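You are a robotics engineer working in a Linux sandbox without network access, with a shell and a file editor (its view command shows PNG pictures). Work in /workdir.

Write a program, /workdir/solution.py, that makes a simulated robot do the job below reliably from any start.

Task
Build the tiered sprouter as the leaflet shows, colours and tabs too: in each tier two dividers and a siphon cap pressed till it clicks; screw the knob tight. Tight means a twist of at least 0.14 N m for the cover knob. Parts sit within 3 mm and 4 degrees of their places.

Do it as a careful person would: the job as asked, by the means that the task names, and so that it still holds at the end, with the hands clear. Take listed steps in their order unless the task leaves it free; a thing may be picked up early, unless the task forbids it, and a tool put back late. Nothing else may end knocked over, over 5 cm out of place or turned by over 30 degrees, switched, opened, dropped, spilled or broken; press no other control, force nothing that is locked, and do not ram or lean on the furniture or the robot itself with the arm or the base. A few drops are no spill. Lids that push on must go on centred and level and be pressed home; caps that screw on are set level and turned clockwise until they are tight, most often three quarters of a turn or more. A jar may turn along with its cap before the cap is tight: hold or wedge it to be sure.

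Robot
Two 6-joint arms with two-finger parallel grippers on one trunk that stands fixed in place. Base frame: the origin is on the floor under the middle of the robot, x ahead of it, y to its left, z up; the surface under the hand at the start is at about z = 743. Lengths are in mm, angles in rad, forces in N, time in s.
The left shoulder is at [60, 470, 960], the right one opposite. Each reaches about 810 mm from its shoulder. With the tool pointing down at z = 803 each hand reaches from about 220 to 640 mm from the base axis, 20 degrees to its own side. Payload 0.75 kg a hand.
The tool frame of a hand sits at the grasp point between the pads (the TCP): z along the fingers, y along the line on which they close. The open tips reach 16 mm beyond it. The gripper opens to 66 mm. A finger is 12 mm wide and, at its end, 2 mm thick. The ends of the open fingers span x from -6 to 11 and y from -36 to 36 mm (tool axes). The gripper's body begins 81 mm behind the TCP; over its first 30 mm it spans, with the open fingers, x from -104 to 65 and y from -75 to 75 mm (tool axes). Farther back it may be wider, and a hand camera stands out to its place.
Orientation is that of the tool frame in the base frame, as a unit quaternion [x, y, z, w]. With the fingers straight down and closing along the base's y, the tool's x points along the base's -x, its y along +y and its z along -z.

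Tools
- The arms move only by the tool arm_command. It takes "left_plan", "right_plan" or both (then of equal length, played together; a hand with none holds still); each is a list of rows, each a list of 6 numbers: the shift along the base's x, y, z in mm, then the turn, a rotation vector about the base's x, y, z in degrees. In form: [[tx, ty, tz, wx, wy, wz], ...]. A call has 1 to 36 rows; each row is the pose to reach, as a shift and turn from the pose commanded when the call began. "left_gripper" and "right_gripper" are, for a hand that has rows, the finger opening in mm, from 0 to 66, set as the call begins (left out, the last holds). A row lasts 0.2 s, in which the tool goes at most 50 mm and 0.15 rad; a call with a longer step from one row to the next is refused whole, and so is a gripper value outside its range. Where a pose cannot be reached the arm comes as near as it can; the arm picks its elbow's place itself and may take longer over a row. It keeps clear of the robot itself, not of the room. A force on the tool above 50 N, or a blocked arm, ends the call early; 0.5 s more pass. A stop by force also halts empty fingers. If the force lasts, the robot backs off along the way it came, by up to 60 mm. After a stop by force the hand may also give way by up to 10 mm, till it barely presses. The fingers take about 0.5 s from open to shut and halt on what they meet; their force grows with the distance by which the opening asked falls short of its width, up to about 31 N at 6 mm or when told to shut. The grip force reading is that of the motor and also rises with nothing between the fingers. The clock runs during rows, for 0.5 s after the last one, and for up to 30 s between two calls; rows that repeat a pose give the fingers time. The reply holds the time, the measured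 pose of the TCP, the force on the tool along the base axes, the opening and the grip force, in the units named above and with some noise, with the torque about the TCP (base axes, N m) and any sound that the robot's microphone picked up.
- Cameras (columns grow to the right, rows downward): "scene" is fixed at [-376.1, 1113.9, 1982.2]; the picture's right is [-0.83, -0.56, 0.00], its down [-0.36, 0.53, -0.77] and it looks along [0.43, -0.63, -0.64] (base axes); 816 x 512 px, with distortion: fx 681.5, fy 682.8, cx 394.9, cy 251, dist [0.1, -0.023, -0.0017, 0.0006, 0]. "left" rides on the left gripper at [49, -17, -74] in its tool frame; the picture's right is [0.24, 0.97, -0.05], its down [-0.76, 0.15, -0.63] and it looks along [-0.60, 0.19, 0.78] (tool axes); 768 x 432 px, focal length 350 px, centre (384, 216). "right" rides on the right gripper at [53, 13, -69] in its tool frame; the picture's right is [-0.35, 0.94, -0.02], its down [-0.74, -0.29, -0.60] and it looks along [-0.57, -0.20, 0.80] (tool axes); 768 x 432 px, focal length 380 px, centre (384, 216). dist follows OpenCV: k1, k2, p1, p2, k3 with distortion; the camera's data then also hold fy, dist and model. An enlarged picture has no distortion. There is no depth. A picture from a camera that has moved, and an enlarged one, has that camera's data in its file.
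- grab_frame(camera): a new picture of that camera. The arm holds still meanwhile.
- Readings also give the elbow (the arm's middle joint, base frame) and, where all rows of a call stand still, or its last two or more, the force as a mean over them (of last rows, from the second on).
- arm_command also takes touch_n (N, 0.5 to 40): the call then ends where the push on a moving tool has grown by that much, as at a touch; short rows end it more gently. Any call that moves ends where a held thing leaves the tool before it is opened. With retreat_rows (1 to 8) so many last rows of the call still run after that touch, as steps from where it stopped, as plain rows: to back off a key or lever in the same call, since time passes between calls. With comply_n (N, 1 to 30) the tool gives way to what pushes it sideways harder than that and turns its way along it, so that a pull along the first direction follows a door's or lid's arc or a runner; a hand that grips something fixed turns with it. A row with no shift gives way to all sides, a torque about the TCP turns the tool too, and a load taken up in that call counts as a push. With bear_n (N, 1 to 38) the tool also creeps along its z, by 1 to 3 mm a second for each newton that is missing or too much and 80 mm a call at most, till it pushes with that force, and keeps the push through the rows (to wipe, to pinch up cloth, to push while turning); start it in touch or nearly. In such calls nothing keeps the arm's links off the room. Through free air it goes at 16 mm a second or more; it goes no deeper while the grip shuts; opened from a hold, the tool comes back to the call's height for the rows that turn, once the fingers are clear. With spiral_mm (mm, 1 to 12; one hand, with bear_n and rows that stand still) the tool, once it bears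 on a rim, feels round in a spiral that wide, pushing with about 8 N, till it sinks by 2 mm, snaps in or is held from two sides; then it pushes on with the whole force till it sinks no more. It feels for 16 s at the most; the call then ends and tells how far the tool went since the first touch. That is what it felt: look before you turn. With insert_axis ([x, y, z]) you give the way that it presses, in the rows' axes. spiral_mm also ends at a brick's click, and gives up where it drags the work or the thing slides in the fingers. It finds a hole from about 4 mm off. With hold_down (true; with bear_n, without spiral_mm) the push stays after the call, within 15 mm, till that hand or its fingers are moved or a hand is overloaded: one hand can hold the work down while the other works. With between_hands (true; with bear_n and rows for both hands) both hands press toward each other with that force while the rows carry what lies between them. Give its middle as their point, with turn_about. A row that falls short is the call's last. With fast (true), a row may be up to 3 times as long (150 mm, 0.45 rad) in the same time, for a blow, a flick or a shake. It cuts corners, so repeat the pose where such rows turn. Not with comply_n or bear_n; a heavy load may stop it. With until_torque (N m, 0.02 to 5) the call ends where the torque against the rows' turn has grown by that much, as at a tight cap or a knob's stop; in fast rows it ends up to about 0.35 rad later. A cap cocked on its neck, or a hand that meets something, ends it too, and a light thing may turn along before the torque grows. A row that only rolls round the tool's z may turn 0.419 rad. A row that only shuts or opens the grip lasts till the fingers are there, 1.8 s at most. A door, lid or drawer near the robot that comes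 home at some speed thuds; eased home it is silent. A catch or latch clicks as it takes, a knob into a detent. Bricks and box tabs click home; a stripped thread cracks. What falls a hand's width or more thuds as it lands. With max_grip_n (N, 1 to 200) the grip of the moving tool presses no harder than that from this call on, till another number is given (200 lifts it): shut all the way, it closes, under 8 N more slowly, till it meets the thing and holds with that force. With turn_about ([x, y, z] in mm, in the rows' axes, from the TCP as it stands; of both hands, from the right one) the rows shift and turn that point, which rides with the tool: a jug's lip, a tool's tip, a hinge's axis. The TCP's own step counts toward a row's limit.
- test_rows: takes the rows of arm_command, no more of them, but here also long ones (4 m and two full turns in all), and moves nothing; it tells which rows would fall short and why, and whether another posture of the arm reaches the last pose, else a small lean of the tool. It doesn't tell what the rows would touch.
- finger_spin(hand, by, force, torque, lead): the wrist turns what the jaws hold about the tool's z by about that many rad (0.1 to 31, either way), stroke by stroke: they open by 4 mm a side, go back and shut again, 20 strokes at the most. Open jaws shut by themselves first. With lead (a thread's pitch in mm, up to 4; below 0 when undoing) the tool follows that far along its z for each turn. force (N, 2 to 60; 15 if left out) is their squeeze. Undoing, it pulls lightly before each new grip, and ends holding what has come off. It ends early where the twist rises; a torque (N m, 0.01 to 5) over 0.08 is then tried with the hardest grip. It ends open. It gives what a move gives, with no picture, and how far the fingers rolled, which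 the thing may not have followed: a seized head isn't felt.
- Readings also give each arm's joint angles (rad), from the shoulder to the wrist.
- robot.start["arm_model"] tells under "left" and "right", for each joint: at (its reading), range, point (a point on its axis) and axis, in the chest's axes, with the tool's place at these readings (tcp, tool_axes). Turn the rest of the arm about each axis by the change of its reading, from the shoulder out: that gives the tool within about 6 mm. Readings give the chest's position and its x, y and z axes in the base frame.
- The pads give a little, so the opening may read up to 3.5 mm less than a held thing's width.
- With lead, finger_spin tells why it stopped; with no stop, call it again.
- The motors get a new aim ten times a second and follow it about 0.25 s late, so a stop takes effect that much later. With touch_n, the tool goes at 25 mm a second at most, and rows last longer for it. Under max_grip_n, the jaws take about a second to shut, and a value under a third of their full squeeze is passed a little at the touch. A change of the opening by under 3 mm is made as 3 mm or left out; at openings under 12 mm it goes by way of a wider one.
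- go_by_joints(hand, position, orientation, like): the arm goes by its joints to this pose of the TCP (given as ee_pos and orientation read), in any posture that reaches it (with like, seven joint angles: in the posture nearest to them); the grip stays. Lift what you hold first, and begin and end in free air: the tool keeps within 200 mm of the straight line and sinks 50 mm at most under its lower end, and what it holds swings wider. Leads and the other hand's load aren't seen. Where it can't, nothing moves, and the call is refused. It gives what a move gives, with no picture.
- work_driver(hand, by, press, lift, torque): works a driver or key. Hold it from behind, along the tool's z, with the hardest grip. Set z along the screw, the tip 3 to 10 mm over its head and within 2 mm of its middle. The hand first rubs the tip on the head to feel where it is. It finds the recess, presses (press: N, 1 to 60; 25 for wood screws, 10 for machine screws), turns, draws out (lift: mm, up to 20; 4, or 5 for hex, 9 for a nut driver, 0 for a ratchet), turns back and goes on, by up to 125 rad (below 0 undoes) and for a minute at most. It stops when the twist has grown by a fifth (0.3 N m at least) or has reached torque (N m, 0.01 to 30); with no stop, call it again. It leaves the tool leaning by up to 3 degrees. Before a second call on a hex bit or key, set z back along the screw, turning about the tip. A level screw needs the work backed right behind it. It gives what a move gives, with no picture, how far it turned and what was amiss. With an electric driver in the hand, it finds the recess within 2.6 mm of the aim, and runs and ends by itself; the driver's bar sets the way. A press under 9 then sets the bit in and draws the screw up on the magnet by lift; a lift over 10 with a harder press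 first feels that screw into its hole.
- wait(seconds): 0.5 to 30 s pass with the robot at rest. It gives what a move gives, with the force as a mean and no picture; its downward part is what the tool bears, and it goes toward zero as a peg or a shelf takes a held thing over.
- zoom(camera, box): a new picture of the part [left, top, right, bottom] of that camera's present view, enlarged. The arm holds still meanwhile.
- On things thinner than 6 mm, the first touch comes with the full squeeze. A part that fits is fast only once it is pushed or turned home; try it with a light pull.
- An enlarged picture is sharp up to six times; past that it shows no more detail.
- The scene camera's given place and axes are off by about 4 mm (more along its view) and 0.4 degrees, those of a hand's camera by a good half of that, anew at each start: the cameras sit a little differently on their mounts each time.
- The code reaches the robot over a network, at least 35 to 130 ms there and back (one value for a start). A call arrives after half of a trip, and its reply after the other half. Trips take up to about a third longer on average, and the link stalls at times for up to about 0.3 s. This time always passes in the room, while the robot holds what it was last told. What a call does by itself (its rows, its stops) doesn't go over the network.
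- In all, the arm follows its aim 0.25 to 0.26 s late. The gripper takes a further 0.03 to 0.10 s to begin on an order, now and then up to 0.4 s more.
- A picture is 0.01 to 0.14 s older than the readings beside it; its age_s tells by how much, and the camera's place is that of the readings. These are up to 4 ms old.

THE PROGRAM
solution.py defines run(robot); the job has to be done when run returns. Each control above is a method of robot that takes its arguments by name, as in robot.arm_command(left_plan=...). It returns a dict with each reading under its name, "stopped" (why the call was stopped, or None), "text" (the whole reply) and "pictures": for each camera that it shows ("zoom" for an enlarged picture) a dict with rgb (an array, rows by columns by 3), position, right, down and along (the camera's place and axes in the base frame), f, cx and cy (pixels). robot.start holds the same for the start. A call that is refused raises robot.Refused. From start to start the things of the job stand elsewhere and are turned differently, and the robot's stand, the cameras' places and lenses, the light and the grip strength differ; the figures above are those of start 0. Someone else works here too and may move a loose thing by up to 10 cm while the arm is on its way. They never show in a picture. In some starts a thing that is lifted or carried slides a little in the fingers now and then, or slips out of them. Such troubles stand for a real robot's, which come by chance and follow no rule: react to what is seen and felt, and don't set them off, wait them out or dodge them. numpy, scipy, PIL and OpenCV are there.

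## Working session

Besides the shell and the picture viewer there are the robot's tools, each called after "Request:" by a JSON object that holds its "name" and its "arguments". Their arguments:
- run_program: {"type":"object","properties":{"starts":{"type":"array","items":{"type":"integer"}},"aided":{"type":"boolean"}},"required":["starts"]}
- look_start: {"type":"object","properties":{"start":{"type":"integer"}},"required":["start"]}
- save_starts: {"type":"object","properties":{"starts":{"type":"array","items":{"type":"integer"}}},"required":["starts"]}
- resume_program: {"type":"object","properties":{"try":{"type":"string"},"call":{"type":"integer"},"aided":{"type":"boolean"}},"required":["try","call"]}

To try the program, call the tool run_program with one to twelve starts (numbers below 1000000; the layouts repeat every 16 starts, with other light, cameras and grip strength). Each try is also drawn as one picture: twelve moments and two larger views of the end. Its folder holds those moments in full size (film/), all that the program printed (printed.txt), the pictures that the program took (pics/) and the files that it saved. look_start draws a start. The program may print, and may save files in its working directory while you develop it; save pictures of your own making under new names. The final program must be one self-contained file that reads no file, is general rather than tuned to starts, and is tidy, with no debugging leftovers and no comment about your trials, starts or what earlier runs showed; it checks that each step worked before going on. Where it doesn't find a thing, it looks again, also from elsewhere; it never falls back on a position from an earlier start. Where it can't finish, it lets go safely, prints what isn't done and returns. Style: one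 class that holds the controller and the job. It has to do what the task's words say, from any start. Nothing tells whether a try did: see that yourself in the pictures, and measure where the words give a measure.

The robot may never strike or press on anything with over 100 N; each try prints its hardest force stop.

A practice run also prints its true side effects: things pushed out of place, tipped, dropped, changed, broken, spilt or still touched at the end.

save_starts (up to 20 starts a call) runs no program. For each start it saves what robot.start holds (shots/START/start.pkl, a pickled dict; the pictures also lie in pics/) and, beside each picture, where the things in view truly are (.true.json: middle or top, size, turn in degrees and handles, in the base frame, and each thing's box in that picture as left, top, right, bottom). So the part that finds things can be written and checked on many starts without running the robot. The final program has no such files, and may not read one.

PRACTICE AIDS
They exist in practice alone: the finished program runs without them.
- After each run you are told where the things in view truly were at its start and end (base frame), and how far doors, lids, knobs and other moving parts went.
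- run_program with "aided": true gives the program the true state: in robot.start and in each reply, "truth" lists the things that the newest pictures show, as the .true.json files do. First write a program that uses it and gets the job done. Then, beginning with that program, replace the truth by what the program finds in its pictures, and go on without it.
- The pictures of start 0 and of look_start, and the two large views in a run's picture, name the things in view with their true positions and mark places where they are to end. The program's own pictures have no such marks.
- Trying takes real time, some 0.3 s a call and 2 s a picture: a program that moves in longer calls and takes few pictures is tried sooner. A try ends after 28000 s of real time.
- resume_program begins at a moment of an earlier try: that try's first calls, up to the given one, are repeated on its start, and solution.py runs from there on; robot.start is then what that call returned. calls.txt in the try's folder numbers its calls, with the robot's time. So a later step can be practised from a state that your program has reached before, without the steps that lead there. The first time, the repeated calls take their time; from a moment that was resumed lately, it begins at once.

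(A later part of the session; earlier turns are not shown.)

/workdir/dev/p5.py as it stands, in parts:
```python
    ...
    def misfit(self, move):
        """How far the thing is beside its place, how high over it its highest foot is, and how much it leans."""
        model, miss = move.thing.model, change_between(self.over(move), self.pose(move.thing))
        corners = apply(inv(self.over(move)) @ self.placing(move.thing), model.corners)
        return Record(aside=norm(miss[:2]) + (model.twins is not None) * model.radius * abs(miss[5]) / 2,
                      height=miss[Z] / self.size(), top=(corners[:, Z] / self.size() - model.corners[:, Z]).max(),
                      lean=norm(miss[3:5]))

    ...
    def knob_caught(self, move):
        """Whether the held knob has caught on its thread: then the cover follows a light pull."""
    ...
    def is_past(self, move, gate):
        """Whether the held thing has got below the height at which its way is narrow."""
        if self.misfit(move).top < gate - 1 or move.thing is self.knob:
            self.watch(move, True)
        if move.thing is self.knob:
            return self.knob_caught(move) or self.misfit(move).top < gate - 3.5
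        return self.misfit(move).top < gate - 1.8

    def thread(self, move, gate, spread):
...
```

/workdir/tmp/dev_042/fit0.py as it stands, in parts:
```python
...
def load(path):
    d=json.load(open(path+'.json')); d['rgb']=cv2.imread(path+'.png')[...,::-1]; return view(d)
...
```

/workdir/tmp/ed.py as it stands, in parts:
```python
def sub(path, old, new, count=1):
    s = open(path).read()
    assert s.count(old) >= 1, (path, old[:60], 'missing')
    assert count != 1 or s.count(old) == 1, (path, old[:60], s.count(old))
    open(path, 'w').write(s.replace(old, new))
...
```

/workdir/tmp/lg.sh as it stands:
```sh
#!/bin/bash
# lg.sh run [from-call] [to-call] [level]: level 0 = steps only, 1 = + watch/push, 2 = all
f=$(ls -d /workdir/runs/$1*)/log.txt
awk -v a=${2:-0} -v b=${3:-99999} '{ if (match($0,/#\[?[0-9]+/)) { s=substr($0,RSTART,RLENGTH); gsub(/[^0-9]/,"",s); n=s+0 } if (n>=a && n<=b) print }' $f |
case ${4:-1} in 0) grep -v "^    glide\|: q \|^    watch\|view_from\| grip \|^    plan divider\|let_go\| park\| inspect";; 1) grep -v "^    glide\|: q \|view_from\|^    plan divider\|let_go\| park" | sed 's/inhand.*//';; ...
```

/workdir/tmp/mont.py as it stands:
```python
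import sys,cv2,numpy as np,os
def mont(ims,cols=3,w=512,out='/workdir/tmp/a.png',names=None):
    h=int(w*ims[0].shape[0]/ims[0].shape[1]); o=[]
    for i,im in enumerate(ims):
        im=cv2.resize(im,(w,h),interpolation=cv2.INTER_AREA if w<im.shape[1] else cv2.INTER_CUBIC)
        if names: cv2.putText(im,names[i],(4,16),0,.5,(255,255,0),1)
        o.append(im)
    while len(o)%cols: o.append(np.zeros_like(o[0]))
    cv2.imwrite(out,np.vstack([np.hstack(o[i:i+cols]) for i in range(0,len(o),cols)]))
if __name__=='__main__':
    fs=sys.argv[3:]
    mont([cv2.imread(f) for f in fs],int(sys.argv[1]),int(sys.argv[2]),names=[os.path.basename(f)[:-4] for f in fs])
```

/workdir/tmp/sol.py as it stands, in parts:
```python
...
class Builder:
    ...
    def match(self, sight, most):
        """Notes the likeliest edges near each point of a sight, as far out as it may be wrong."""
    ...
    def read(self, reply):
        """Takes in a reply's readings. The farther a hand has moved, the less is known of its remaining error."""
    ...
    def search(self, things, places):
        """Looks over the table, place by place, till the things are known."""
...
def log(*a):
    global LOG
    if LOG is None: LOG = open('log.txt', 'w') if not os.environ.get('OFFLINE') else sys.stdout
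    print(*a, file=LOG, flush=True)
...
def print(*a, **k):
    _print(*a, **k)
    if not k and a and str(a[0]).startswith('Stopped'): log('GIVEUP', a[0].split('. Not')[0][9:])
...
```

```bash
cd /workdir; W=190 tmp/lg.sh 049_start85 666 726 2 | cut -c1-190
```

```text
  #666 knob_caught FAILED
    #666 past 10 False: h 10.1 top 10.1 -> 10.0 off [1.1 0.7] -> [1.4 1.1]
#666 t=960 line_up . 16 [0.0, -1.0, 0.0] True
    glide x1 off [-0.2 -0.8  1.3] [-0.2 -0.  -0.2] F [ 5.4 -6.1 -0.6] w 30.0
  #[668, 669] rl knob: q 0.78 sc 0.85 sh 0.74 su 0 at [366.  44. 931.] err [-1.  -6.6 -1.8] tilt 0.5/3
  #[668, 669] rl cover: q 0.89 sc 0.98 sh 0.90 su 0 at [367.  45. 898.] err [-1.  -6.2 -2. ] yaw -0.8 tilt 0.2/0
    watch True off [-1.  -0.7 17.9] [ 0.5 -0.2 -0.3] inhand [ 0.6 -0.2 -0.7  1.4  2.3  0.5]
    glide x1 off [0.5 0.2 0.2] [ 0.7 -0.7  0.2] F [ 6.2 -8.   1.9] w 30.0
    glide x1 off [-1.1  0.2 -1. ] [ 0.6 -0.3 -0.2] F [-3.   4.3 -1.1] w 30.0
    glide x1 off [-0.7 -0.4  0.8] [ 0.5 -0.4 -0.2] F [-2.7  3.4  1. ] w 30.0
    glide x1 off [0.6 0.1 0. ] [ 0.8 -0.8  0.3] F [-2.5  2.6  0. ] w 30.0
    glide x1 off [-0.1  0.5 -0.1] [ 0.9 -0.6  0.2] F [-3.8  4.9 -1.3] w 30.0
    glide x1 off [0.5 0.7 0.3] [0.4 0.1 0.2] F [-5.6  6.6 -1.8] w 30.0
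    glide x1 off [ 0.2 -0.1  0.5] [ 0.1  0.3 -0.2] F [-5.1  6.7 -1.4] w 30.0
  #[678, 679] rl knob: q 0.78 sc 0.86 sh 0.74 su 0 at [367.  45. 921.] err [-1.2 -6.1 -1.5] tilt 1.7/0
  #[678, 679] rl cover: q 0.97 sc 0.99 sh 0.87 su 1 at [367.  45. 898.] err [-1.2 -6.2 -2. ] yaw -0.7 tilt 0.2/0
    watch True off [-0.2  0.3  7.1] [ 1.9  0.4 -0.5] inhand [ 0.9 -0.3 -0.9  1.7  4.   0.7]
#679 t=972 knob_caught .
    glide x2 off [-0.1  0.1 -4. ] [-0. -0.  0.] F [ 1.9 -1.2 -5.9] w 30.1
  #[682, 683] lr cover: q 0.98 sc 0.99 sh 0.87 su 0 at [367.  45. 898.] err [-1.2 -6.1 -2. ] yaw -0.7 tilt 0.2/0
    glide x1 off [-0.1  0.1 -0. ] [-0. -0.  0.] F [ 2.5 -2.9 -3.3] w 30.1
  #684 knob_caught FAILED
    #684 past 10 False: h 7.0 top 7.1 -> 7.4 off [-0.4 -0.2] -> [-0.4  0.2]
#684 t=976 line_up . 16 [1.0, 0.0, 0.0] True
    glide x1 off [ 0.3 -0.1  1.1] [ 0.2  0.2 -0.1] F [ 2.2 -3.6 -2.4] w 30.1
  #[686, 687] rl knob: q 0.80 sc 0.87 sh 0.75 su 0 at [367.  44. 931.] err [-1.3 -6.1 -2. ] tilt 0.9/2
  #[686, 687] rl cover: q 0.91 sc 0.99 sh 0.90 su 1 at [367.  44. 898.] err [-0.6 -6.6 -2. ] yaw -0.6 tilt 0.2/0
    watch True off [-0.6 -0.6 17.7] [ 1.   0.  -0.2] inhand [ 1.  -0.3 -0.9  1.8  4.8  0.8]
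    glide x1 off [ 0.7 -0.4 -0.3] [ 0.3 -0.8  0.2] F [ 6.2 -7.7  0.6] w 30.1
    glide x1 off [-1.  -0.5  0.5] [ 0.3 -0.5 -0.1] F [-0.7  0.9  0.9] w 30.1
    glide x1 off [ 0.2  0.7 -1.3] [ 0.8 -0.5  0.1] F [-4.1  5.  -0.8] w 30.1
    glide x1 off [ 0.4  0.2 -0.1] [ 0.7 -0.6  0.1] F [-0.3 -0.4  0.5] w 30.1
    glide x1 off [-0.7 -0.6  0.2] [ 0.4 -0.3 -0.4] F [-3.7  4.1 -1.6] w 30.1
    glide x1 off [-0.2 -0.2  0.2] [ 0.5 -0.3 -0.1] F [-3.3  4.  -1. ] w 30.1
  #[695, 696] rl knob: q 0.81 sc 0.87 sh 0.73 su 0 at [367.  43. 924.] err [-0.8 -5.8 -2.4] tilt 0.4/2
  #[695, 696] rl cover: q 0.85 sc 0.98 sh 0.88 su 1 at [367.  44. 898.] err [-0.7 -6.5 -2. ] yaw -0.6 tilt 0.2/0
    watch True off [ 0.  -1.5 10.4] [-0.2  0.1 -0.3] inhand [ 0.9 -0.3 -0.8  1.9  4.1  0.9]
#696 t=988 knob_caught .
    glide x2 off [-0.3  0.1 -1.1] [-0.2 -0.1 -0. ] F [-0.6  1.3 -3. ] w 30.1
  #[699, 700] lr cover: q 0.87 sc 0.98 sh 0.88 su 1 at [367.  45. 898.] err [-0.7 -6.5 -2. ] yaw -0.6 tilt 0.2/0
    glide x1 off [ 0.5 -1.   0.8] [-0.3 -0.2 -0. ] F [-1.6  1.2  1.5] w 30.1
  #701 knob_caught FAILED
    #701 past 10 False: h 10.1 top 10.3 -> 10.9 off [ 0.9 -0.8] -> [ 2.2 -1.3]
#701 t=993 line_up . 16 [-1.0, 0.0, 0.0] True
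    glide x1 off [ 0.1 -0.4 -1.5] [ 0.1 -0.4  0. ] F [ 1.8 -3.4 -2.2] w 30.1
  #[703, 704] rl knob: q 0.80 sc 0.86 sh 0.75 su 0 at [368.  45. 928.] err [-0.8 -5.9 -2.6] tilt 0.5/2
  #[703, 704] rl cover: q 0.87 sc 0.98 sh 0.89 su 1 at [367.  44. 898.] err [-0.7 -6.6 -2. ] yaw -0.6 tilt 0.2/0
    watch True off [ 0.8  0.7 15.2] [ 0.3 -0.5 -0.1] inhand [ 0.9 -0.3 -0.8  1.8  4.3  1. ]
    glide x1 off [ 0.  -0.1  0.8] [ 0.2 -0.6  0.1] F [-1.8  2.9  0.4] w 30.1
  #[707, 708] rl knob: q 0.79 sc 0.87 sh 0.74 su 0 at [368.  45. 923.] err [-1.1 -5.9 -2. ] tilt 0.8/2
  #[707, 708] rl cover: q 0.97 sc 0.99 sh 0.88 su 2 at [367.  44. 898.] err [-0.7 -6.6 -2. ] yaw -0.6 tilt 0.2/0
    watch True off [0.4 0.8 9.6] [-0.5 -0.  -0.2] inhand [ 0.8 -0.3 -0.9  1.7  3.2  1.3]
#708 t=998 knob_caught .
    glide x1 off [0.2 0.5 0.2] [-0.3 -0.1 -0. ] F [ 4.5 -6.1  0.2] w 30.1
  #[710, 711] lr cover: q 0.85 sc 0.98 sh 0.89 su 1 at [367.  44. 898.] err [-0.7 -6.6 -2. ] yaw -0.6 tilt 0.2/0
    glide x1 off [ 0.2 -1.3  1. ] [-0.6 -0.  -0.1] F [-0.1  0.3  1.4] w 30.1
  #712 knob_caught FAILED
    #712 past 10 False: h 9.5 top 9.7 -> 10.6 off [-0.2  1. ] -> [1.2 0.1]
#712 t=1002 line_up . 16 [0.0, 0.0, 0.0] True
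    glide x1 off [-0.3  0.9 -1.7] [-0.4  0.6  0.1] F [-5.   7.7 -1.8] w 30.1
  #[714, 715] rl knob: q 0.80 sc 0.86 sh 0.75 su 1 at [367.  45. 928.] err [-1.2 -6.7 -2.1] tilt 0.5/2
  #[714, 715] rl cover: q 0.88 sc 0.98 sh 0.89 su 1 at [367.  44. 898.] err [-0.6 -6.6 -2. ] yaw -0.6 tilt 0.2/0
    watch True off [-0.9  0.7 14.5] [-0.1  0.3  0. ] inhand [ 0.8 -0.3 -0.9  1.6  3.7  1.4]
    glide x1 off [ 0.7 -1.  -0. ] [-0.4  0.   0.1] F [-3.2  3.1  0.8] w 30.0
    glide x1 off [-0.  -0.2 -0.1] [-0.1  0.3  0. ] F [1.3 0.  1.3] w 30.0
  #[719, 720] rl knob: q 0.79 sc 0.86 sh 0.74 su 1 at [367.  45. 920.] err [-0.7 -6.2 -1.5] tilt 1.8/0
  #[719, 720] rl cover: q 0.97 sc 0.99 sh 0.87 su 0 at [367.  45. 898.] err [-0.7 -6.4 -2. ] yaw -0.7 tilt 0.2/0
    watch True off [-0.2  0.4  7.2] [ 1.9  0.6 -0. ] inhand [ 1.1 -0.3 -0.9  1.8  5.3  1.6]
#720 t=1008 knob_caught .
    glide x2 off [ 0.3 -0.2  1.9] [-0.4 -0.3  0. ] F [ 8.2 -9.4 -0.5] w 30.0
  #[723, 724] lr cover: q 0.83 sc 0.96 sh 0.89 su 7 at [366.  46. 898.] err [-0.7 -6.2 -2. ] yaw -0.0 tilt 0.2/0
    glide x1 off [ 0.1 -0.2  2.9] [-0.2 -0.1 -0. ] F [-2.3  2.9  2.4] w 30.0
  #725 knob_caught FAILED
    #725 past 10 False: h 6.8 top 7.1 -> 10.2 off [-0.6 -0.1] -> [-0.1  0.2]
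#725 t=1013 line_up . 16 [1.0, 1.0, 0.0] True
    glide x1 off [ 0.5 -0.1  0.5] [ 0.2 -0.1 -0.2] F [ 6.1 -9.1  0.6] w 30.0
```

```bash
cd /workdir; cat > tmp/kc.py <<'E'
import re,glob,sys
rows=[]
for d in sorted(glob.glob('runs/0[345]*_start*')):
    try: L=open(d+'/log.txt').read().split('\n')
    except: continue
    for i,l in enumerate(L):
        if re.match(r'#\d+ .* knob_caught',l):
            w=re.search(r'watch (\w+) off \[(.*?)\] \[(.*?)\]',L[i-1])
            if not w: continue
            off=list(map(float,w[2].split())); 
            kn=[x for x in L[i-5:i] if ' knob: q' in x]; cv=[x for x in L[i-5:i] if ' cover: q' in x]
            if not kn or not cv: continue
            ek=list(map(float,re.search(r'err \[(.*?)\]',kn[-1])[1].split())); ec=list(map(float,re.search(r'err \[(.*?)\]',cv[-1])[1].split()))
            tilt=kn[-1].split('/')[-1]
            g=re.search(r'off \[(.*?)\] .*F \[(.*?)\]',L[i+1])
            if not g: continue
            lift=4+float(g[1].split()[2]); F=float(g[2].split()[2])
            res='n' if any('knob_caught FAILED' in x for x in L[i+1:i+7]) else 'C'
            rows.append((off[2],d[5:],l.split()[0],off[2]-ek[2]+ec[2],tilt,lift,F,res,(off[0]**2+off[1]**2)**.5))
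rows.sort()
for r in rows:
    if 6.4<r[0]<9.5: print('h %.1f %s %s true %.1f tilt %s lift %.1f F %.1f %s aside %.1f'%r)
print(len(rows),[ (r[0],r[1]) for r in rows if r[0]>=9.5 and r[7]=='C'], [(r[0],r[1],r[4]) for r in rows if r[0]<=6.4 and r[7]=='n'])
E
python3 tmp/kc.py
```

```text
h 6.5 042_start49 #750 true 5.4 tilt 1 lift 4.2 F -1.9 C aside 0.2
h 6.5 047_start33 #733 true 5.6 tilt 1 lift 1.7 F -1.6 C aside 0.2
h 6.5 048_start65 #691 true 5.0 tilt 1 lift 3.1 F -3.7 C aside 0.3
h 6.5 048_start72 #696 true 5.4 tilt 0 lift 3.5 F -3.9 C aside 0.1
h 6.6 041_start47 #677 true 6.8 tilt 0 lift 0.6 F -4.0 n aside 0.4
h 6.6 041_start47 #691 true 6.7 tilt 0 lift 5.8 F 0.4 C aside 0.6
h 6.6 042_start43 #718 true 6.2 tilt 1 lift 4.6 F -3.7 C aside 0.2
h 6.7 047_start63 #642 true 6.3 tilt 0 lift 2.4 F -0.4 C aside 0.2
h 6.7 049_start75 #655 true 6.2 tilt 0 lift 2.7 F -2.4 C aside 0.2
h 6.8 041_start47 #658 true 7.5 tilt 1 lift 5.7 F -3.5 n aside 0.2
h 6.8 049_start79 #654 true 7.1 tilt 1 lift 3.2 F -5.3 C aside 0.3
h 6.9 042_start49 #682 true 6.8 tilt 2 lift 3.1 F -2.5 n aside 0.6
h 6.9 048_start73 #680 true 6.1 tilt 1 lift 3.3 F -4.5 C aside 0.3
h 7.1 039_start5 #263 true 6.7 tilt 0 lift 2.6 F -3.5 C aside 0.2
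h 7.1 049_start85 #1022 true 7.7 tilt 0 lift 2.9 F -1.5 n aside 0.3
h 7.1 049_start85 #1034 true 6.6 tilt 0 lift 5.0 F -0.5 n aside 0.3
h 7.1 049_start85 #1102 true 6.5 tilt 0 lift 2.3 F -3.3 n aside 0.3
h 7.1 049_start85 #1226 true 6.7 tilt 0 lift 4.6 F -1.8 n aside 0.3
h 7.1 049_start85 #1444 true 6.7 tilt 0 lift 5.2 F -1.7 n aside 0.3
h 7.1 049_start85 #1487 true 6.6 tilt 0 lift 5.0 F -2.1 n aside 0.3
h 7.1 049_start85 #679 true 6.6 tilt 0 lift 0.0 F -5.9 n aside 0.4
h 7.1 049_start85 #832 true 6.5 tilt 0 lift 5.4 F -1.5 n aside 0.4
h 7.1 049_start85 #871 true 6.6 tilt 0 lift 5.4 F 0.3 n aside 0.2
h 7.1 049_start85 #907 true 6.6 tilt 0 lift 3.7 F -3.1 n aside 0.3
h 7.2 049_start81 #730 true 6.9 tilt 3 lift 3.0 F -3.5 C aside 0.4
h 7.2 049_start85 #1212 true 6.7 tilt 0 lift 0.4 F -4.0 n aside 0.3
h 7.2 049_start85 #1257 true 6.7 tilt 0 lift 4.6 F -1.9 n aside 0.3
h 7.2 049_start85 #1303 true 6.7 tilt 0 lift 6.4 F -2.5 n aside 0.4
h 7.2 049_start85 #1400 true 6.7 tilt 0 lift 5.1 F -2.2 n aside 0.3
h 7.2 049_start85 #720 true 6.7 tilt 0 lift 5.9 F -0.5 n aside 0.4
h 7.2 049_start87 #836 true 6.8 tilt 3 lift 4.3 F 1.5 n aside 0.3
h 7.3 042_start49 #696 true 7.0 tilt 2 lift 3.6 F -3.8 n aside 0.3
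h 7.4 040_start5 #356 true 7.3 tilt 0 lift 2.2 F -3.9 C aside 0.2
h 7.5 048_start69 #693 true 7.2 tilt 0 lift 4.2 F -3.5 C aside 0.1
h 7.5 049_start80 #650 true 8.0 tilt 4 lift 4.2 F 1.7 n aside 0.5
h 7.7 041_start35 #777 true 7.4 tilt 0 lift 2.9 F -4.9 C aside 0.3
h 7.7 042_start49 #722 true 7.9 tilt 2 lift 6.9 F -4.0 n aside 0.6
h 7.9 048_start67 #816 true 7.3 tilt 0 lift 4.2 F -3.8 C aside 0.0
h 7.9 049_start83 #704 true 7.8 tilt 1 lift 4.9 F -3.8 C aside 0.4
h 8.0 047_start58 #671 true 7.7 tilt 3 lift 5.4 F -3.9 n aside 0.2
h 8.0 049_start85 #1471 true 6.0 tilt 0 lift 5.5 F 0.9 n aside 1.3
h 8.1 042_start48 #662 true 5.2 tilt 0 lift 3.2 F -2.8 C aside 0.7
h 8.4 041_start34 #704 true 8.4 tilt 1 lift 5.2 F -4.9 n aside 0.8
h 8.7 049_start86 #823 true 9.1 tilt 1 lift 5.2 F -0.6 n aside 0.2
h 9.4 049_start85 #1087 true 9.7 tilt 3 lift 2.5 F -2.3 n aside 1.1
h 9.4 049_start85 #1515 true 9.6 tilt 1 lift 5.4 F -2.1 n aside 0.9
h 9.4 049_start85 #890 true 9.6 tilt 2 lift 4.8 F 1.0 n aside 0.9
147 [] [(5.7, '048_start71', '0'), (6.0, '049_start80', '0'), (6.1, '039_start10', '0'), (6.2, '049_start86', '1'), (6.3, '048_start76', '2')]
```

```bash
cd /workdir; cat tmp/ed.py; cat mk.sh; ls runs/049_start85/snap | grep -v '^[0-9]' | tr '\n' ' '; for s in 049_start80 049_start87 049_start86 047_start58 042_start49 041_start34; do echo; echo $s; ls runs/$s/snap | grep -E '^(thread|screw)' | tail -3 | tr '\n' ' '; done
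```

```text
def sub(path, old, new, count=1):
    s = open(path).read()
    assert s.count(old) >= 1, (path, old[:60], 'missing')
    assert count != 1 or s.count(old) == 1, (path, old[:60], s.count(old))
    open(path, 'w').write(s.replace(old, new))
def method(path, name, new):
    import re
    s = open(path).read()
    m = re.search(r'^( *)def %s\(.*?(?=^\1(?:def |@|# ---)|^\S|\Z)' % name, s, re.S | re.M)
    assert m, (path, name)
    body = m.group(0); tail = body[len(body.rstrip('\n')):]
    open(path, 'w').write(s[:m.start()] + (new.strip('\n') + tail if new else '') + s[m.end():])
#!/bin/bash
# mk.sh final | mk.sh [main code] [resume snapshot]
cd /workdir
if [ "$1" = final ]; then cat dev/p[1-9].py > solution.py; else
cat dev/p[1-9].py dev/dbg.py > solution.py
python3 - "${1:-b.build()}" "$2" >> solution.py <<'P'
import sys,os
print('MAIN =',repr(sys.argv[1])); print('RESUME =',repr(os.path.abspath(sys.argv[2]) if sys.argv[2] else None))
P
cp solution.py tmp/sol.py
fi
python3 -c "import runpy; runpy.run_path('solution.py')"
add_0087.pkl add_0119.pkl add_0159.pkl add_0206.pkl add_0259.pkl add_0288.pkl add_0326.pkl add_0362.pkl add_0407.pkl add_0434.pkl add_0472.pkl add_0514.pkl add_0580.pkl add_0614.pkl end_1561.pkl place_base_0056.pkl restage_0212.pkl restage_0362.pkl restage_0514.pkl restage_0531.pkl seat_0096.pkl seat_0131.pkl seat_0170.pkl seat_0239.pkl seat_0269.pkl seat_0298.pkl seat_0335.pkl seat_0391.pkl seat_0415.pkl seat_0444.pkl seat_0483.pkl seat_0560.pkl seat_0592.pkl seat_0626.pkl seat_0799.pkl seat_1005.pkl seat_1201.pkl seat_1388.pkl survey_0004.pkl thread_0100.pkl thread_0135.pkl thread_0143.pkl thread_0174.pkl thread_0184.pkl thread_0243.pkl thread_0273.pkl thread_0302.pkl thread_0311.pkl thread_0339.pkl thread_0347.pkl thread_0395.pkl thread_0419.pkl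 thread_0448.pkl thread_0458.pkl thread_0487.pkl thread_0495.pkl thread_0564.pkl thread_0596.pkl thread_0630.pkl thread_0803.pkl thread_1009.pkl thread_1205.pkl thread_1392.pkl 
049_start80
thread_0578.pkl thread_0603.pkl thread_0640.pkl 
049_start87
thread_0715.pkl thread_0752.pkl thread_0785.pkl 
049_start86
thread_0693.pkl thread_0731.pkl thread_0905.pkl 
047_start58
thread_0592.pkl thread_0633.pkl thread_0664.pkl 
042_start49
thread_0610.pkl thread_0640.pkl thread_0670.pkl 
041_start34
thread_0634.pkl thread_0664.pkl thread_0696.pkl 
```

```bash
cd /workdir; cat > tmp/e.py <<'E'
from ed import *
sub('dev/p5.py','''        if move.thing is self.knob:
            return self.knob_caught(move) or self.misfit(move).top < gate - 3.5
        return self.misfit(move).top < gate - 1.8
''','''        return self.misfit(move).top < gate - 1.8 or (move.thing is self.knob and self.knob_caught(move))
''')
E
PYTHONPATH=tmp python3 tmp/e.py; ./mk.sh "m=args[0]; ok=b.thread(*args); print(ok, b.screw(m)); b.withdraw()" runs/049_start85/snap/thread_0630.pkl
```

```text
(no output)
```

Request:
{"name": "resume_program", "arguments": {"try": "049_start85", "call": 630, "aided": true}}

```text
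start 85: the program ran to its end; ended at 1348 s after 271 calls; force stops 0; side effects: none; picture: runs/050_start85/film.png
truly, at the start (base frame, mm): sprouter base middle [417.0, 42.0, 763.0], turned -160.0 degrees; green tier middle [525.0, -186.0, 770.0], turned 85.0 degrees; bed divider middle [358.0, -306.0, 762.0], turned 86.0 degrees; bed divider middle [383.0, -342.0, 762.0], turned 83.0 degrees; yellow tier middle [405.0, 244.0, 771.0], turned -103.0 degrees; bed divider middle [339.0, -386.0, 762.0], turned -116.0 degrees; bed divider middle [521.0, -325.0, 762.0], turned 86.0 degrees; orange tier middle [386.0, -204.0, 770.0], turned -100.0 degrees; bed divider middle [516.0, -382.0, 762.0], turned -117.0 degrees; bed divider middle [483.0, -427.0, 762.0], turned 83.0 degrees; sprouter cover middle [546.0, 252.0, 766.0], turned 72.0 degrees; siphon cap middle [656.0, 403.0, 750.0], turned 12.0 degrees; siphon cap middle [657.0, 447.0, 750.0], turned -161.0 degrees; siphon cap middle [388.0, 375.0, 758.0], turned -83.0 degrees; cover knob middle [363.0, 449.0, 760.0], turned 88.0 degrees; divider board middle [449.0, -266.0, 751.0], turned -100.0 degrees
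truly, at the end (base frame, mm): sprouter base middle [371.0, 48.0, 763.0], turned 163.0 degrees; green tier middle [362.0, 50.0, 799.0], turned 162.0 degrees; yellow tier middle [379.0, 44.0, 834.0], turned -18.0 degrees; orange tier middle [361.0, 50.0, 869.0], turned 161.0 degrees; sprouter cover middle [370.0, 47.0, 900.0], turned -19.0 degrees; cover knob middle [370.0, 47.0, 915.0], turned -55.0 degrees; siphon board middle [476.0, 308.0, 746.0], turned -91.0 degrees; divider board middle [449.0, -266.0, 751.0], turned -100.0 degrees
True True
```

```bash
cd /workdir; grep -E "past 10|watch_knob|stroke|tighten|roll" runs/050_start85/log.txt | cut -c1-170 | grep -v "roll 1.77"; ./mk.sh "m=args[0]; ok=b.thread(*args); print(ok, b.screw(m)); b.withdraw()" runs/049_start80/snap/thread_0640.pkl
```

```text
    #642 past 10 True: h 7.0 top 7.2 -> 7.6 off [-0.3  0.3] -> [-0.4  0.2]
    watch_knob True h 7.0 shear [ 0.  -1.6] tool off [-0.6  0.2 42.4] [ 1.8 -2.9]
#660 t=967 cpu=2 stroke . 0.0
  #664 stroke FAILED
    watch_knob True h 6.3 shear [-0.1 -1.1] tool off [ 0.5 -0.5  4.9] [ 0.8 -2.9]
#676 t=1003 cpu=3 stroke . 0.0
  #680 stroke FAILED
    watch_knob True h 5.6 shear [-0.4 -0.4] tool off [ 1.1 -0.5  4. ] [-0.2 -1.9]
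#691 t=1038 cpu=3 stroke . 0.0
  #695 stroke FAILED
    watch_knob True h 4.8 shear [-0.7  0.3] tool off [-0.4  0.2  3.1] [-0.2  0.1]
#706 t=1074 cpu=4 stroke . 0.0
  #712 stroke FAILED
    watch_knob True h 3.9 shear [-0.2  0.4] tool off [ 0.7 -0.2  4.4] [-0.2  0.1]
#721 t=1109 cpu=4 stroke . 0.0
  #725 stroke FAILED
    watch_knob True h 3.0 shear [-0.5  0.8] tool off [0.3 0.1 3.6] [-0.2  1.1]
#736 t=1144 cpu=5 stroke . 0.0
  #740 stroke FAILED
    watch_knob True h 2.2 shear [-0.1  0.7] tool off [-0.1  0.1  1.2] [-0.2  1.1]
#749 t=1177 cpu=5 stroke . 0.0
    #758 roll 0.02 q5 -1.28 T 0.09 F [ 0.4 -0.5  2.4] z 928.2 
#758 t=1185 cpu=5 tighten . 0.0
  #776 tighten FAILED
    watch_knob True h 1.5 shear [ 0.6 -1.1] tool off [ 1.6 -0.5  1.6] [ 1.8 -1.9]
#786 t=1216 cpu=6 stroke . 0.0
    #812 roll 0.22 q5 2.06 T 0.09 F [0.  0.9 7.8] z 926.5 
#814 t=1243 cpu=6 tighten . 0.0
    #816 roll 0.04 q5 2.18 T 0.09 F [-1.5  3.1  5.1] z 926.5 
    #821 roll 0.04 q5 2.34 T 0.11 F [ 0.2  0.7 13.4] z 926.4 
  #832 tighten FAILED
    watch_knob True h 1.2 shear [ 0.5 -0.3] tool off [ 1.6 -0.7 -0.7] [0.7 0.1]
#843 t=1284 cpu=7 stroke . 0.0
    #868 roll 0.02 q5 2.04 T 0.1 F [-1.2  0.9  3.2] z 925.8 
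    #869 roll 0.02 q5 2.06 T 0.12 F [-2.5  1.4  2. ] z 925.8 
#869 t=1309 cpu=7 tighten . 0.0
    #870 roll 0.04 q5 2.10 T 0.15 F [-1.4  2.   2.1] z 925.8 
    #871 roll 0.04 q5 2.14 T 0.16 F [-1.8  0.8  1.9] z 925.8 
    #872 roll 0.04 q5 2.17 T 0.15 F [-1.9  1.7  1.7] z 925.8 
    #874 roll 0.04 q5 2.21 T 0.18 F [ 0.1 -0.9 14.9] z 925.7 
    #875 roll 0.04 q5 2.26 T 0.21 F [ 0.5 -1.1 14.5] z 925.6 
    #876 roll 0.04 q5 2.29 T 0.21 F [ 0.7 -1.4 13.8] z 925.6 
    #877 roll 0.04 q5 2.33 T 0.28 F [ 1.1 -1.1 13.8] z 925.6 
    #878 roll 0.04 q5 2.37 T 0.23 F [ 1.4 -3.  12.8] z 925.6 
    #879 roll 0.04 q5 2.41 T 0.21 F [ 0.5 -3.1 12.4] z 925.5 
    watch_knob True h -0.1 shear [-1.  -0.1] tool off [-1.6  0.2 -0.5] [-0.3 -0.9]
    watch_knob True h -0.3 shear [-0.6 -0.4] tool off [-0.8 -0.3 -0.4] [ 0.7 -0.9]
    watch_knob True h -0.1 shear [-0.3 -0.2] tool off [-0.9 -0.3 -0.3] [0.7 0.1]
```

Request:
{"name": "resume_program", "arguments": {"try": "049_start80", "call": 640, "aided": true}}

```text
start 80: the program ran to its end; ended at 1226 s after 191 calls; force stops 0; side effects: none; picture: runs/051_start80/film.png
truly, at the start (base frame, mm): sprouter base middle [462.0, 69.0, 765.0], turned 125.0 degrees; green tier middle [489.0, 279.0, 772.0], turned 101.0 degrees; bed divider middle [414.0, -337.0, 764.0], turned 106.0 degrees; bed divider middle [419.0, -367.0, 764.0], turned 97.0 degrees; yellow tier middle [376.0, -219.0, 772.0], turned 115.0 degrees; bed divider middle [417.0, -414.0, 764.0], turned 99.0 degrees; bed divider middle [555.0, -330.0, 764.0], turned 99.0 degrees; orange tier middle [534.0, -190.0, 772.0], turned -73.0 degrees; bed divider middle [554.0, -377.0, 764.0], turned 105.0 degrees; bed divider middle [570.0, -402.0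, 764.0], turned 101.0 degrees; sprouter cover middle [358.0, 253.0, 767.0], turned -78.0 degrees; siphon cap middle [483.0, 399.0, 760.0], turned -14.0 degrees; siphon cap middle [481.0, 463.0, 760.0], turned 129.0 degrees; siphon cap middle [340.0, 431.0, 760.0], turned -74.0 degrees; cover knob middle [285.0, 352.0, 761.0], turned -162.0 degrees; divider board middle [467.0, -269.0, 753.0], turned -81.0 degrees
truly, at the end (base frame, mm): sprouter base middle [343.0, 35.0, 765.0], turned 152.0 degrees; green tier middle [334.0, 39.0, 800.0], turned 152.0 degrees; yellow tier middle [350.0, 31.0, 834.0], turned -28.0 degrees; orange tier middle [334.0, 40.0, 868.0], turned 152.0 degrees; sprouter cover middle [343.0, 35.0, 897.0], turned -29.0 degrees; cover knob middle [343.0, 35.0, 912.0], turned -159.0 degrees; siphon board middle [415.0, 314.0, 748.0], turned -79.0 degrees; divider board middle [467.0, -269.0, 753.0], turned -81.0 degrees
True True
```

```bash
cd /workdir; grep -E "past 10|watch_knob|tighten" runs/051_start80/log.txt | cut -c1-130; grep -B6 "past 10 True" runs/051_start80/log.txt | grep "knob:" | cut -c1-150; ./mk.sh "m=args[0]; ok=b.thread(*args); print(ok, b.screw(m)); b.withdraw()" runs/049_start87/snap/thread_0785.pkl
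```

```text
    #648 past 10 True: h 6.5 top 6.6 -> 6.4 off [0.8 0.9] -> [-0.  0.]
    watch_knob True h 6.1 shear [-0.4 -0.8] tool off [ 0.8  0.6 43.4] [ 0.6 -2.8]
    watch_knob True h 5.4 shear [ 0.2 -0.9] tool off [ 0.8 -0.5  4.8] [ 0.6 -2.8]
    watch_knob True h 4.5 shear [-0.1 -0.2] tool off [ 0.5 -0.3  5.6] [ 0.6 -1.8]
    watch_knob True h 3.7 shear [-0.7  0.7] tool off [-0.1  0.   3.1] [-0.4 -0.8]
    watch_knob True h 2.7 shear [-0.6  0.3] tool off [-0.4  0.1  1.7] [-0.4 -0.8]
    watch_knob True h 1.8 shear [-0.4  0.2] tool off [-0.6  0.2  3.2] [ 0.6 -0.8]
    watch_knob True h 1.0 shear [-0.4  1.3] tool off [-0.6  0.3  0.7] [-0.4 -0.8]
#808 t=1197 cpu=5 tighten . 0.04
    watch_knob True h 0.0 shear [-0.3  0.4] tool off [-0.4 -0.3 -1.2] [-0.4 -0.8]
  #[647, 648] rl knob: q 0.71 sc 0.80 sh 0.69 su 2 at [344.  37. 918.] err [ 2.4 -1.2 -1.2] tilt 1.4/1
```

Request:
{"name": "resume_program", "arguments": {"try": "049_start87", "call": 785, "aided": true}}

```text
start 87: the program ran to its end; ended at 1400 s after 181 calls; force stops 0; side effects: none; picture: runs/052_start87/film.png
truly, at the start (base frame, mm): sprouter base middle [520.0, -28.0, 764.0], turned 52.0 degrees; green tier middle [540.0, -303.0, 771.0], turned -90.0 degrees; bed divider middle [365.0, -421.0, 763.0], turned 101.0 degrees; bed divider middle [371.0, -464.0, 763.0], turned 97.0 degrees; yellow tier middle [377.0, -291.0, 771.0], turned 82.0 degrees; bed divider middle [371.0, -499.0, 763.0], turned 97.0 degrees; bed divider middle [529.0, -409.0, 763.0], turned 93.0 degrees; orange tier middle [626.0, 177.0, 772.0], turned 93.0 degrees; bed divider middle [544.0, -455.0, 763.0], turned 86.0 degrees; bed divider middle [524.0, -500.0, 763.0], turned -73.0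 degrees; sprouter cover middle [476.0, 174.0, 767.0], turned -80.0 degrees; siphon cap middle [718.0, 301.0, 751.0], turned 46.0 degrees; siphon cap middle [611.0, 362.0, 760.0], turned -66.0 degrees; siphon cap middle [447.0, 307.0, 760.0], turned -99.0 degrees; cover knob middle [400.0, 420.0, 753.0], turned 76.0 degrees; divider board middle [462.0, -359.0, 753.0], turned -94.0 degrees
truly, at the end (base frame, mm): sprouter base middle [392.0, -37.0, 764.0], turned 83.0 degrees; green tier middle [392.0, -28.0, 800.0], turned 82.0 degrees; yellow tier middle [390.0, -46.0, 834.0], turned -98.0 degrees; orange tier middle [392.0, -29.0, 868.0], turned 81.0 degrees; sprouter cover middle [391.0, -38.0, 898.0], turned -100.0 degrees; cover knob middle [391.0, -38.0, 913.0], turned 126.0 degrees; divider board middle [462.0, -359.0, 753.0], turned -94.0 degrees; siphon board middle [541.0, 239.0, 747.0], turned -90.0 degrees
True True
```

```bash
cd /workdir; grep -E "past 10|watch_knob|tighten" runs/052_start87/log.txt | cut -c1-130 | head -5; ./mk.sh "
m=args[0]
for k in range(10):
    a = turn(X,.06) @ shift(*FEELERS[k]*.6); b.line_up(m,16,a,k>0); b.close_in(m,10,a); b.sink(m.arm, b.misfit(m).height-10+3.3); b.watch(m,True); h=b.misfit(m).top; log('TOP',h,b.misfit(m).height)
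    if 7.6<h<8.9: break
print(k,h,b.screw(m)); b.withdraw()" runs/049_start87/snap/thread_0785.pkl
```

```text
    #793 past 10 True: h 8.0 top 8.2 -> 8.2 off [0.  0.7] -> [0.1 0.6]
    watch_knob True h 5.4 shear [-0.5  0.3] tool off [-2.1  1.1 44.9] [-0.9  1. ]
    watch_knob True h 4.4 shear [-1.1 -0.8] tool off [-0.2 -1.   1.8] [-2.9 -1. ]
    watch_knob True h 3.7 shear [-0.7 -0.6] tool off [0.2 0.3 1.9] [-1.9  0. ]
    watch_knob True h 3.0 shear [-0.2 -0.7] tool off [-0.4 -0.4  1.7] [-1.9 -1. ]
```

Request:
{"name": "resume_program", "arguments": {"try": "049_start87", "call": 785, "aided": true}}

```text
start 87: the program ran to its end; ended at 1423 s after 209 calls; force stops 0; side effects: none; picture: runs/053_start87/film.png
truly, at the start (base frame, mm): sprouter base middle [520.0, -28.0, 764.0], turned 52.0 degrees; green tier middle [540.0, -303.0, 771.0], turned -90.0 degrees; bed divider middle [365.0, -421.0, 763.0], turned 101.0 degrees; bed divider middle [371.0, -464.0, 763.0], turned 97.0 degrees; yellow tier middle [377.0, -291.0, 771.0], turned 82.0 degrees; bed divider middle [371.0, -499.0, 763.0], turned 97.0 degrees; bed divider middle [529.0, -409.0, 763.0], turned 93.0 degrees; orange tier middle [626.0, 177.0, 772.0], turned 93.0 degrees; bed divider middle [544.0, -455.0, 763.0], turned 86.0 degrees; bed divider middle [524.0, -500.0, 763.0], turned -73.0 degrees; sprouter cover middle [476.0, 174.0, 767.0], turned -80.0 degrees; siphon cap middle [718.0, 301.0, 751.0], turned 46.0 degrees; siphon cap middle [611.0, 362.0, 760.0], turned -66.0 degrees; siphon cap middle [447.0, 307.0, 760.0], turned -99.0 degrees; cover knob middle [400.0, 420.0, 753.0], turned 76.0 degrees; divider board middle [462.0, -359.0, 753.0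], turned -94.0 degrees
truly, at the end (base frame, mm): sprouter base middle [392.0, -34.0, 764.0], turned 81.0 degrees; green tier middle [393.0, -25.0, 800.0], turned 80.0 degrees; yellow tier middle [390.0, -43.0, 834.0], turned -100.0 degrees; orange tier middle [393.0, -24.0, 868.0], turned 79.0 degrees; sprouter cover middle [392.0, -33.0, 898.0], turned -102.0 degrees; cover knob middle [392.0, -33.0, 913.0], turned 118.0 degrees; divider board middle [462.0, -359.0, 753.0], turned -94.0 degrees; siphon board middle [541.0, 239.0, 747.0], turned -90.0 degrees
1 8.298574896886695 True
```

```bash
cd /workdir; ls shots | tr '\n' ' '; python3 tmp/mont.py 4 500 $(for i in $(seq 0 15); do ls shots/$i/pics/*scene.png; done)
```

```text
0 1 10 1003 11 12 13 14 15 16 17 18 19 2 20 21 22 23 24 25 26 27 28 29 3 30 31 35 36 4 5 51 6 7 8 9 
```

View /workdir/tmp/a.png

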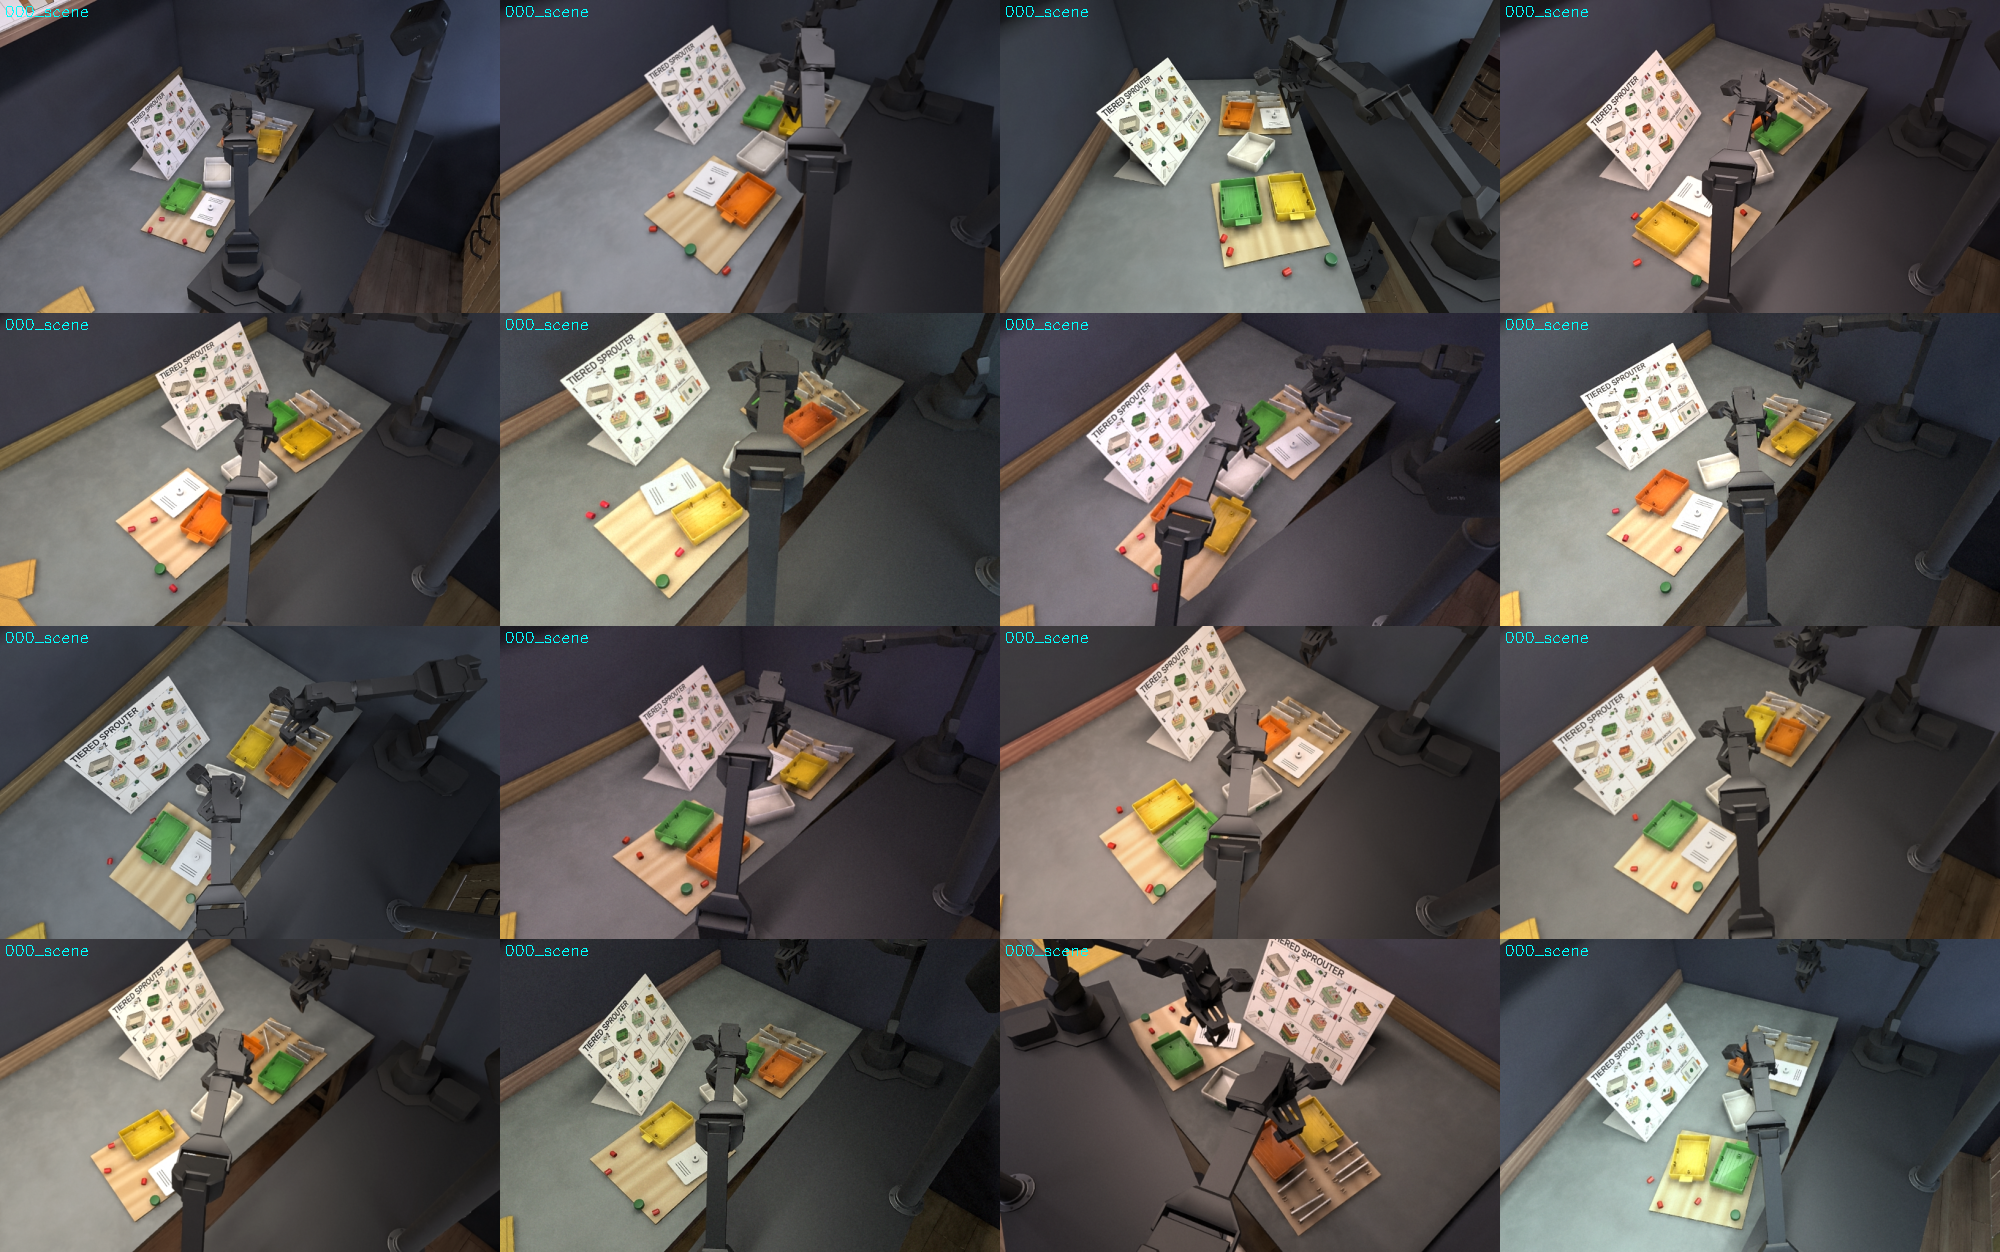

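```bash
cd /workdir; cat > tmp/wl.py <<'E'
import pickle,json,glob,cv2,numpy as np
ims=[]
for s in range(16):
    st=pickle.load(open(f'shots/{s}/start.pkl','rb')); p=st['pictures']['scene']
    T=json.load(open(glob.glob(f'shots/{s}/pics/*scene.true.json')[0])); T=T['things'] if isinstance(T,dict) else T
    zt=[t for t in T if 'board' in t['name'] and 'siphon' in t['name']]
    z=zt[0]['centre'][2]-4 if zt else 743
    xs=np.arange(900,100,-2.); ys=np.arange(-100,-900,-2.)
    P=np.dstack([*np.meshgrid(xs,ys,indexing='ij'),np.full((len(xs),len(ys)),z)]).reshape(-1,3)
    R=np.array([p['right'],p['down'],p['along']]); L=(P-p['position'])@R.T
    K=np.array([[p['f'],0,p['cx']],[0,p.get('fy',p['f']),p['cy']],[0,0,1.]])
    uv=cv2.projectPoints(L,np.zeros(3),np.zeros(3),K,np.array(p.get('dist',[0]*5),float))[0].reshape(len(xs),len(ys),2).astype('f4')
    im=cv2.remap(np.asarray(p['rgb'])[...,::-1].copy(),uv,None,cv2.INTER_LINEAR); im=(255*(im/255)**.7).astype('u1')
    for y in range(-200,-900,-100): cv2.line(im,(int((-100-y)/2),0),(int((-100-y)/2),400),(0,255,255) if y==-600 else (255,255,255),1)
    for x in (300,500,700): cv2.line(im,(0,int((900-x)/2)),(8,int((900-x)/2)),(0,0,255),2)
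    d=[t['centre'][1] for t in T if t['name']=='bed divider']
    cv2.putText(im,f'{s} {min(d) if d else 0}',(5,20),0,.6,(255,255,0),2); ims.append(im)
cv2.imwrite('tmp/a.png',np.vstack([np.hstack(ims[i:i+4]) for i in range(0,16,4)]))
E
python3 tmp/wl.py
```

```text
(no output)
```

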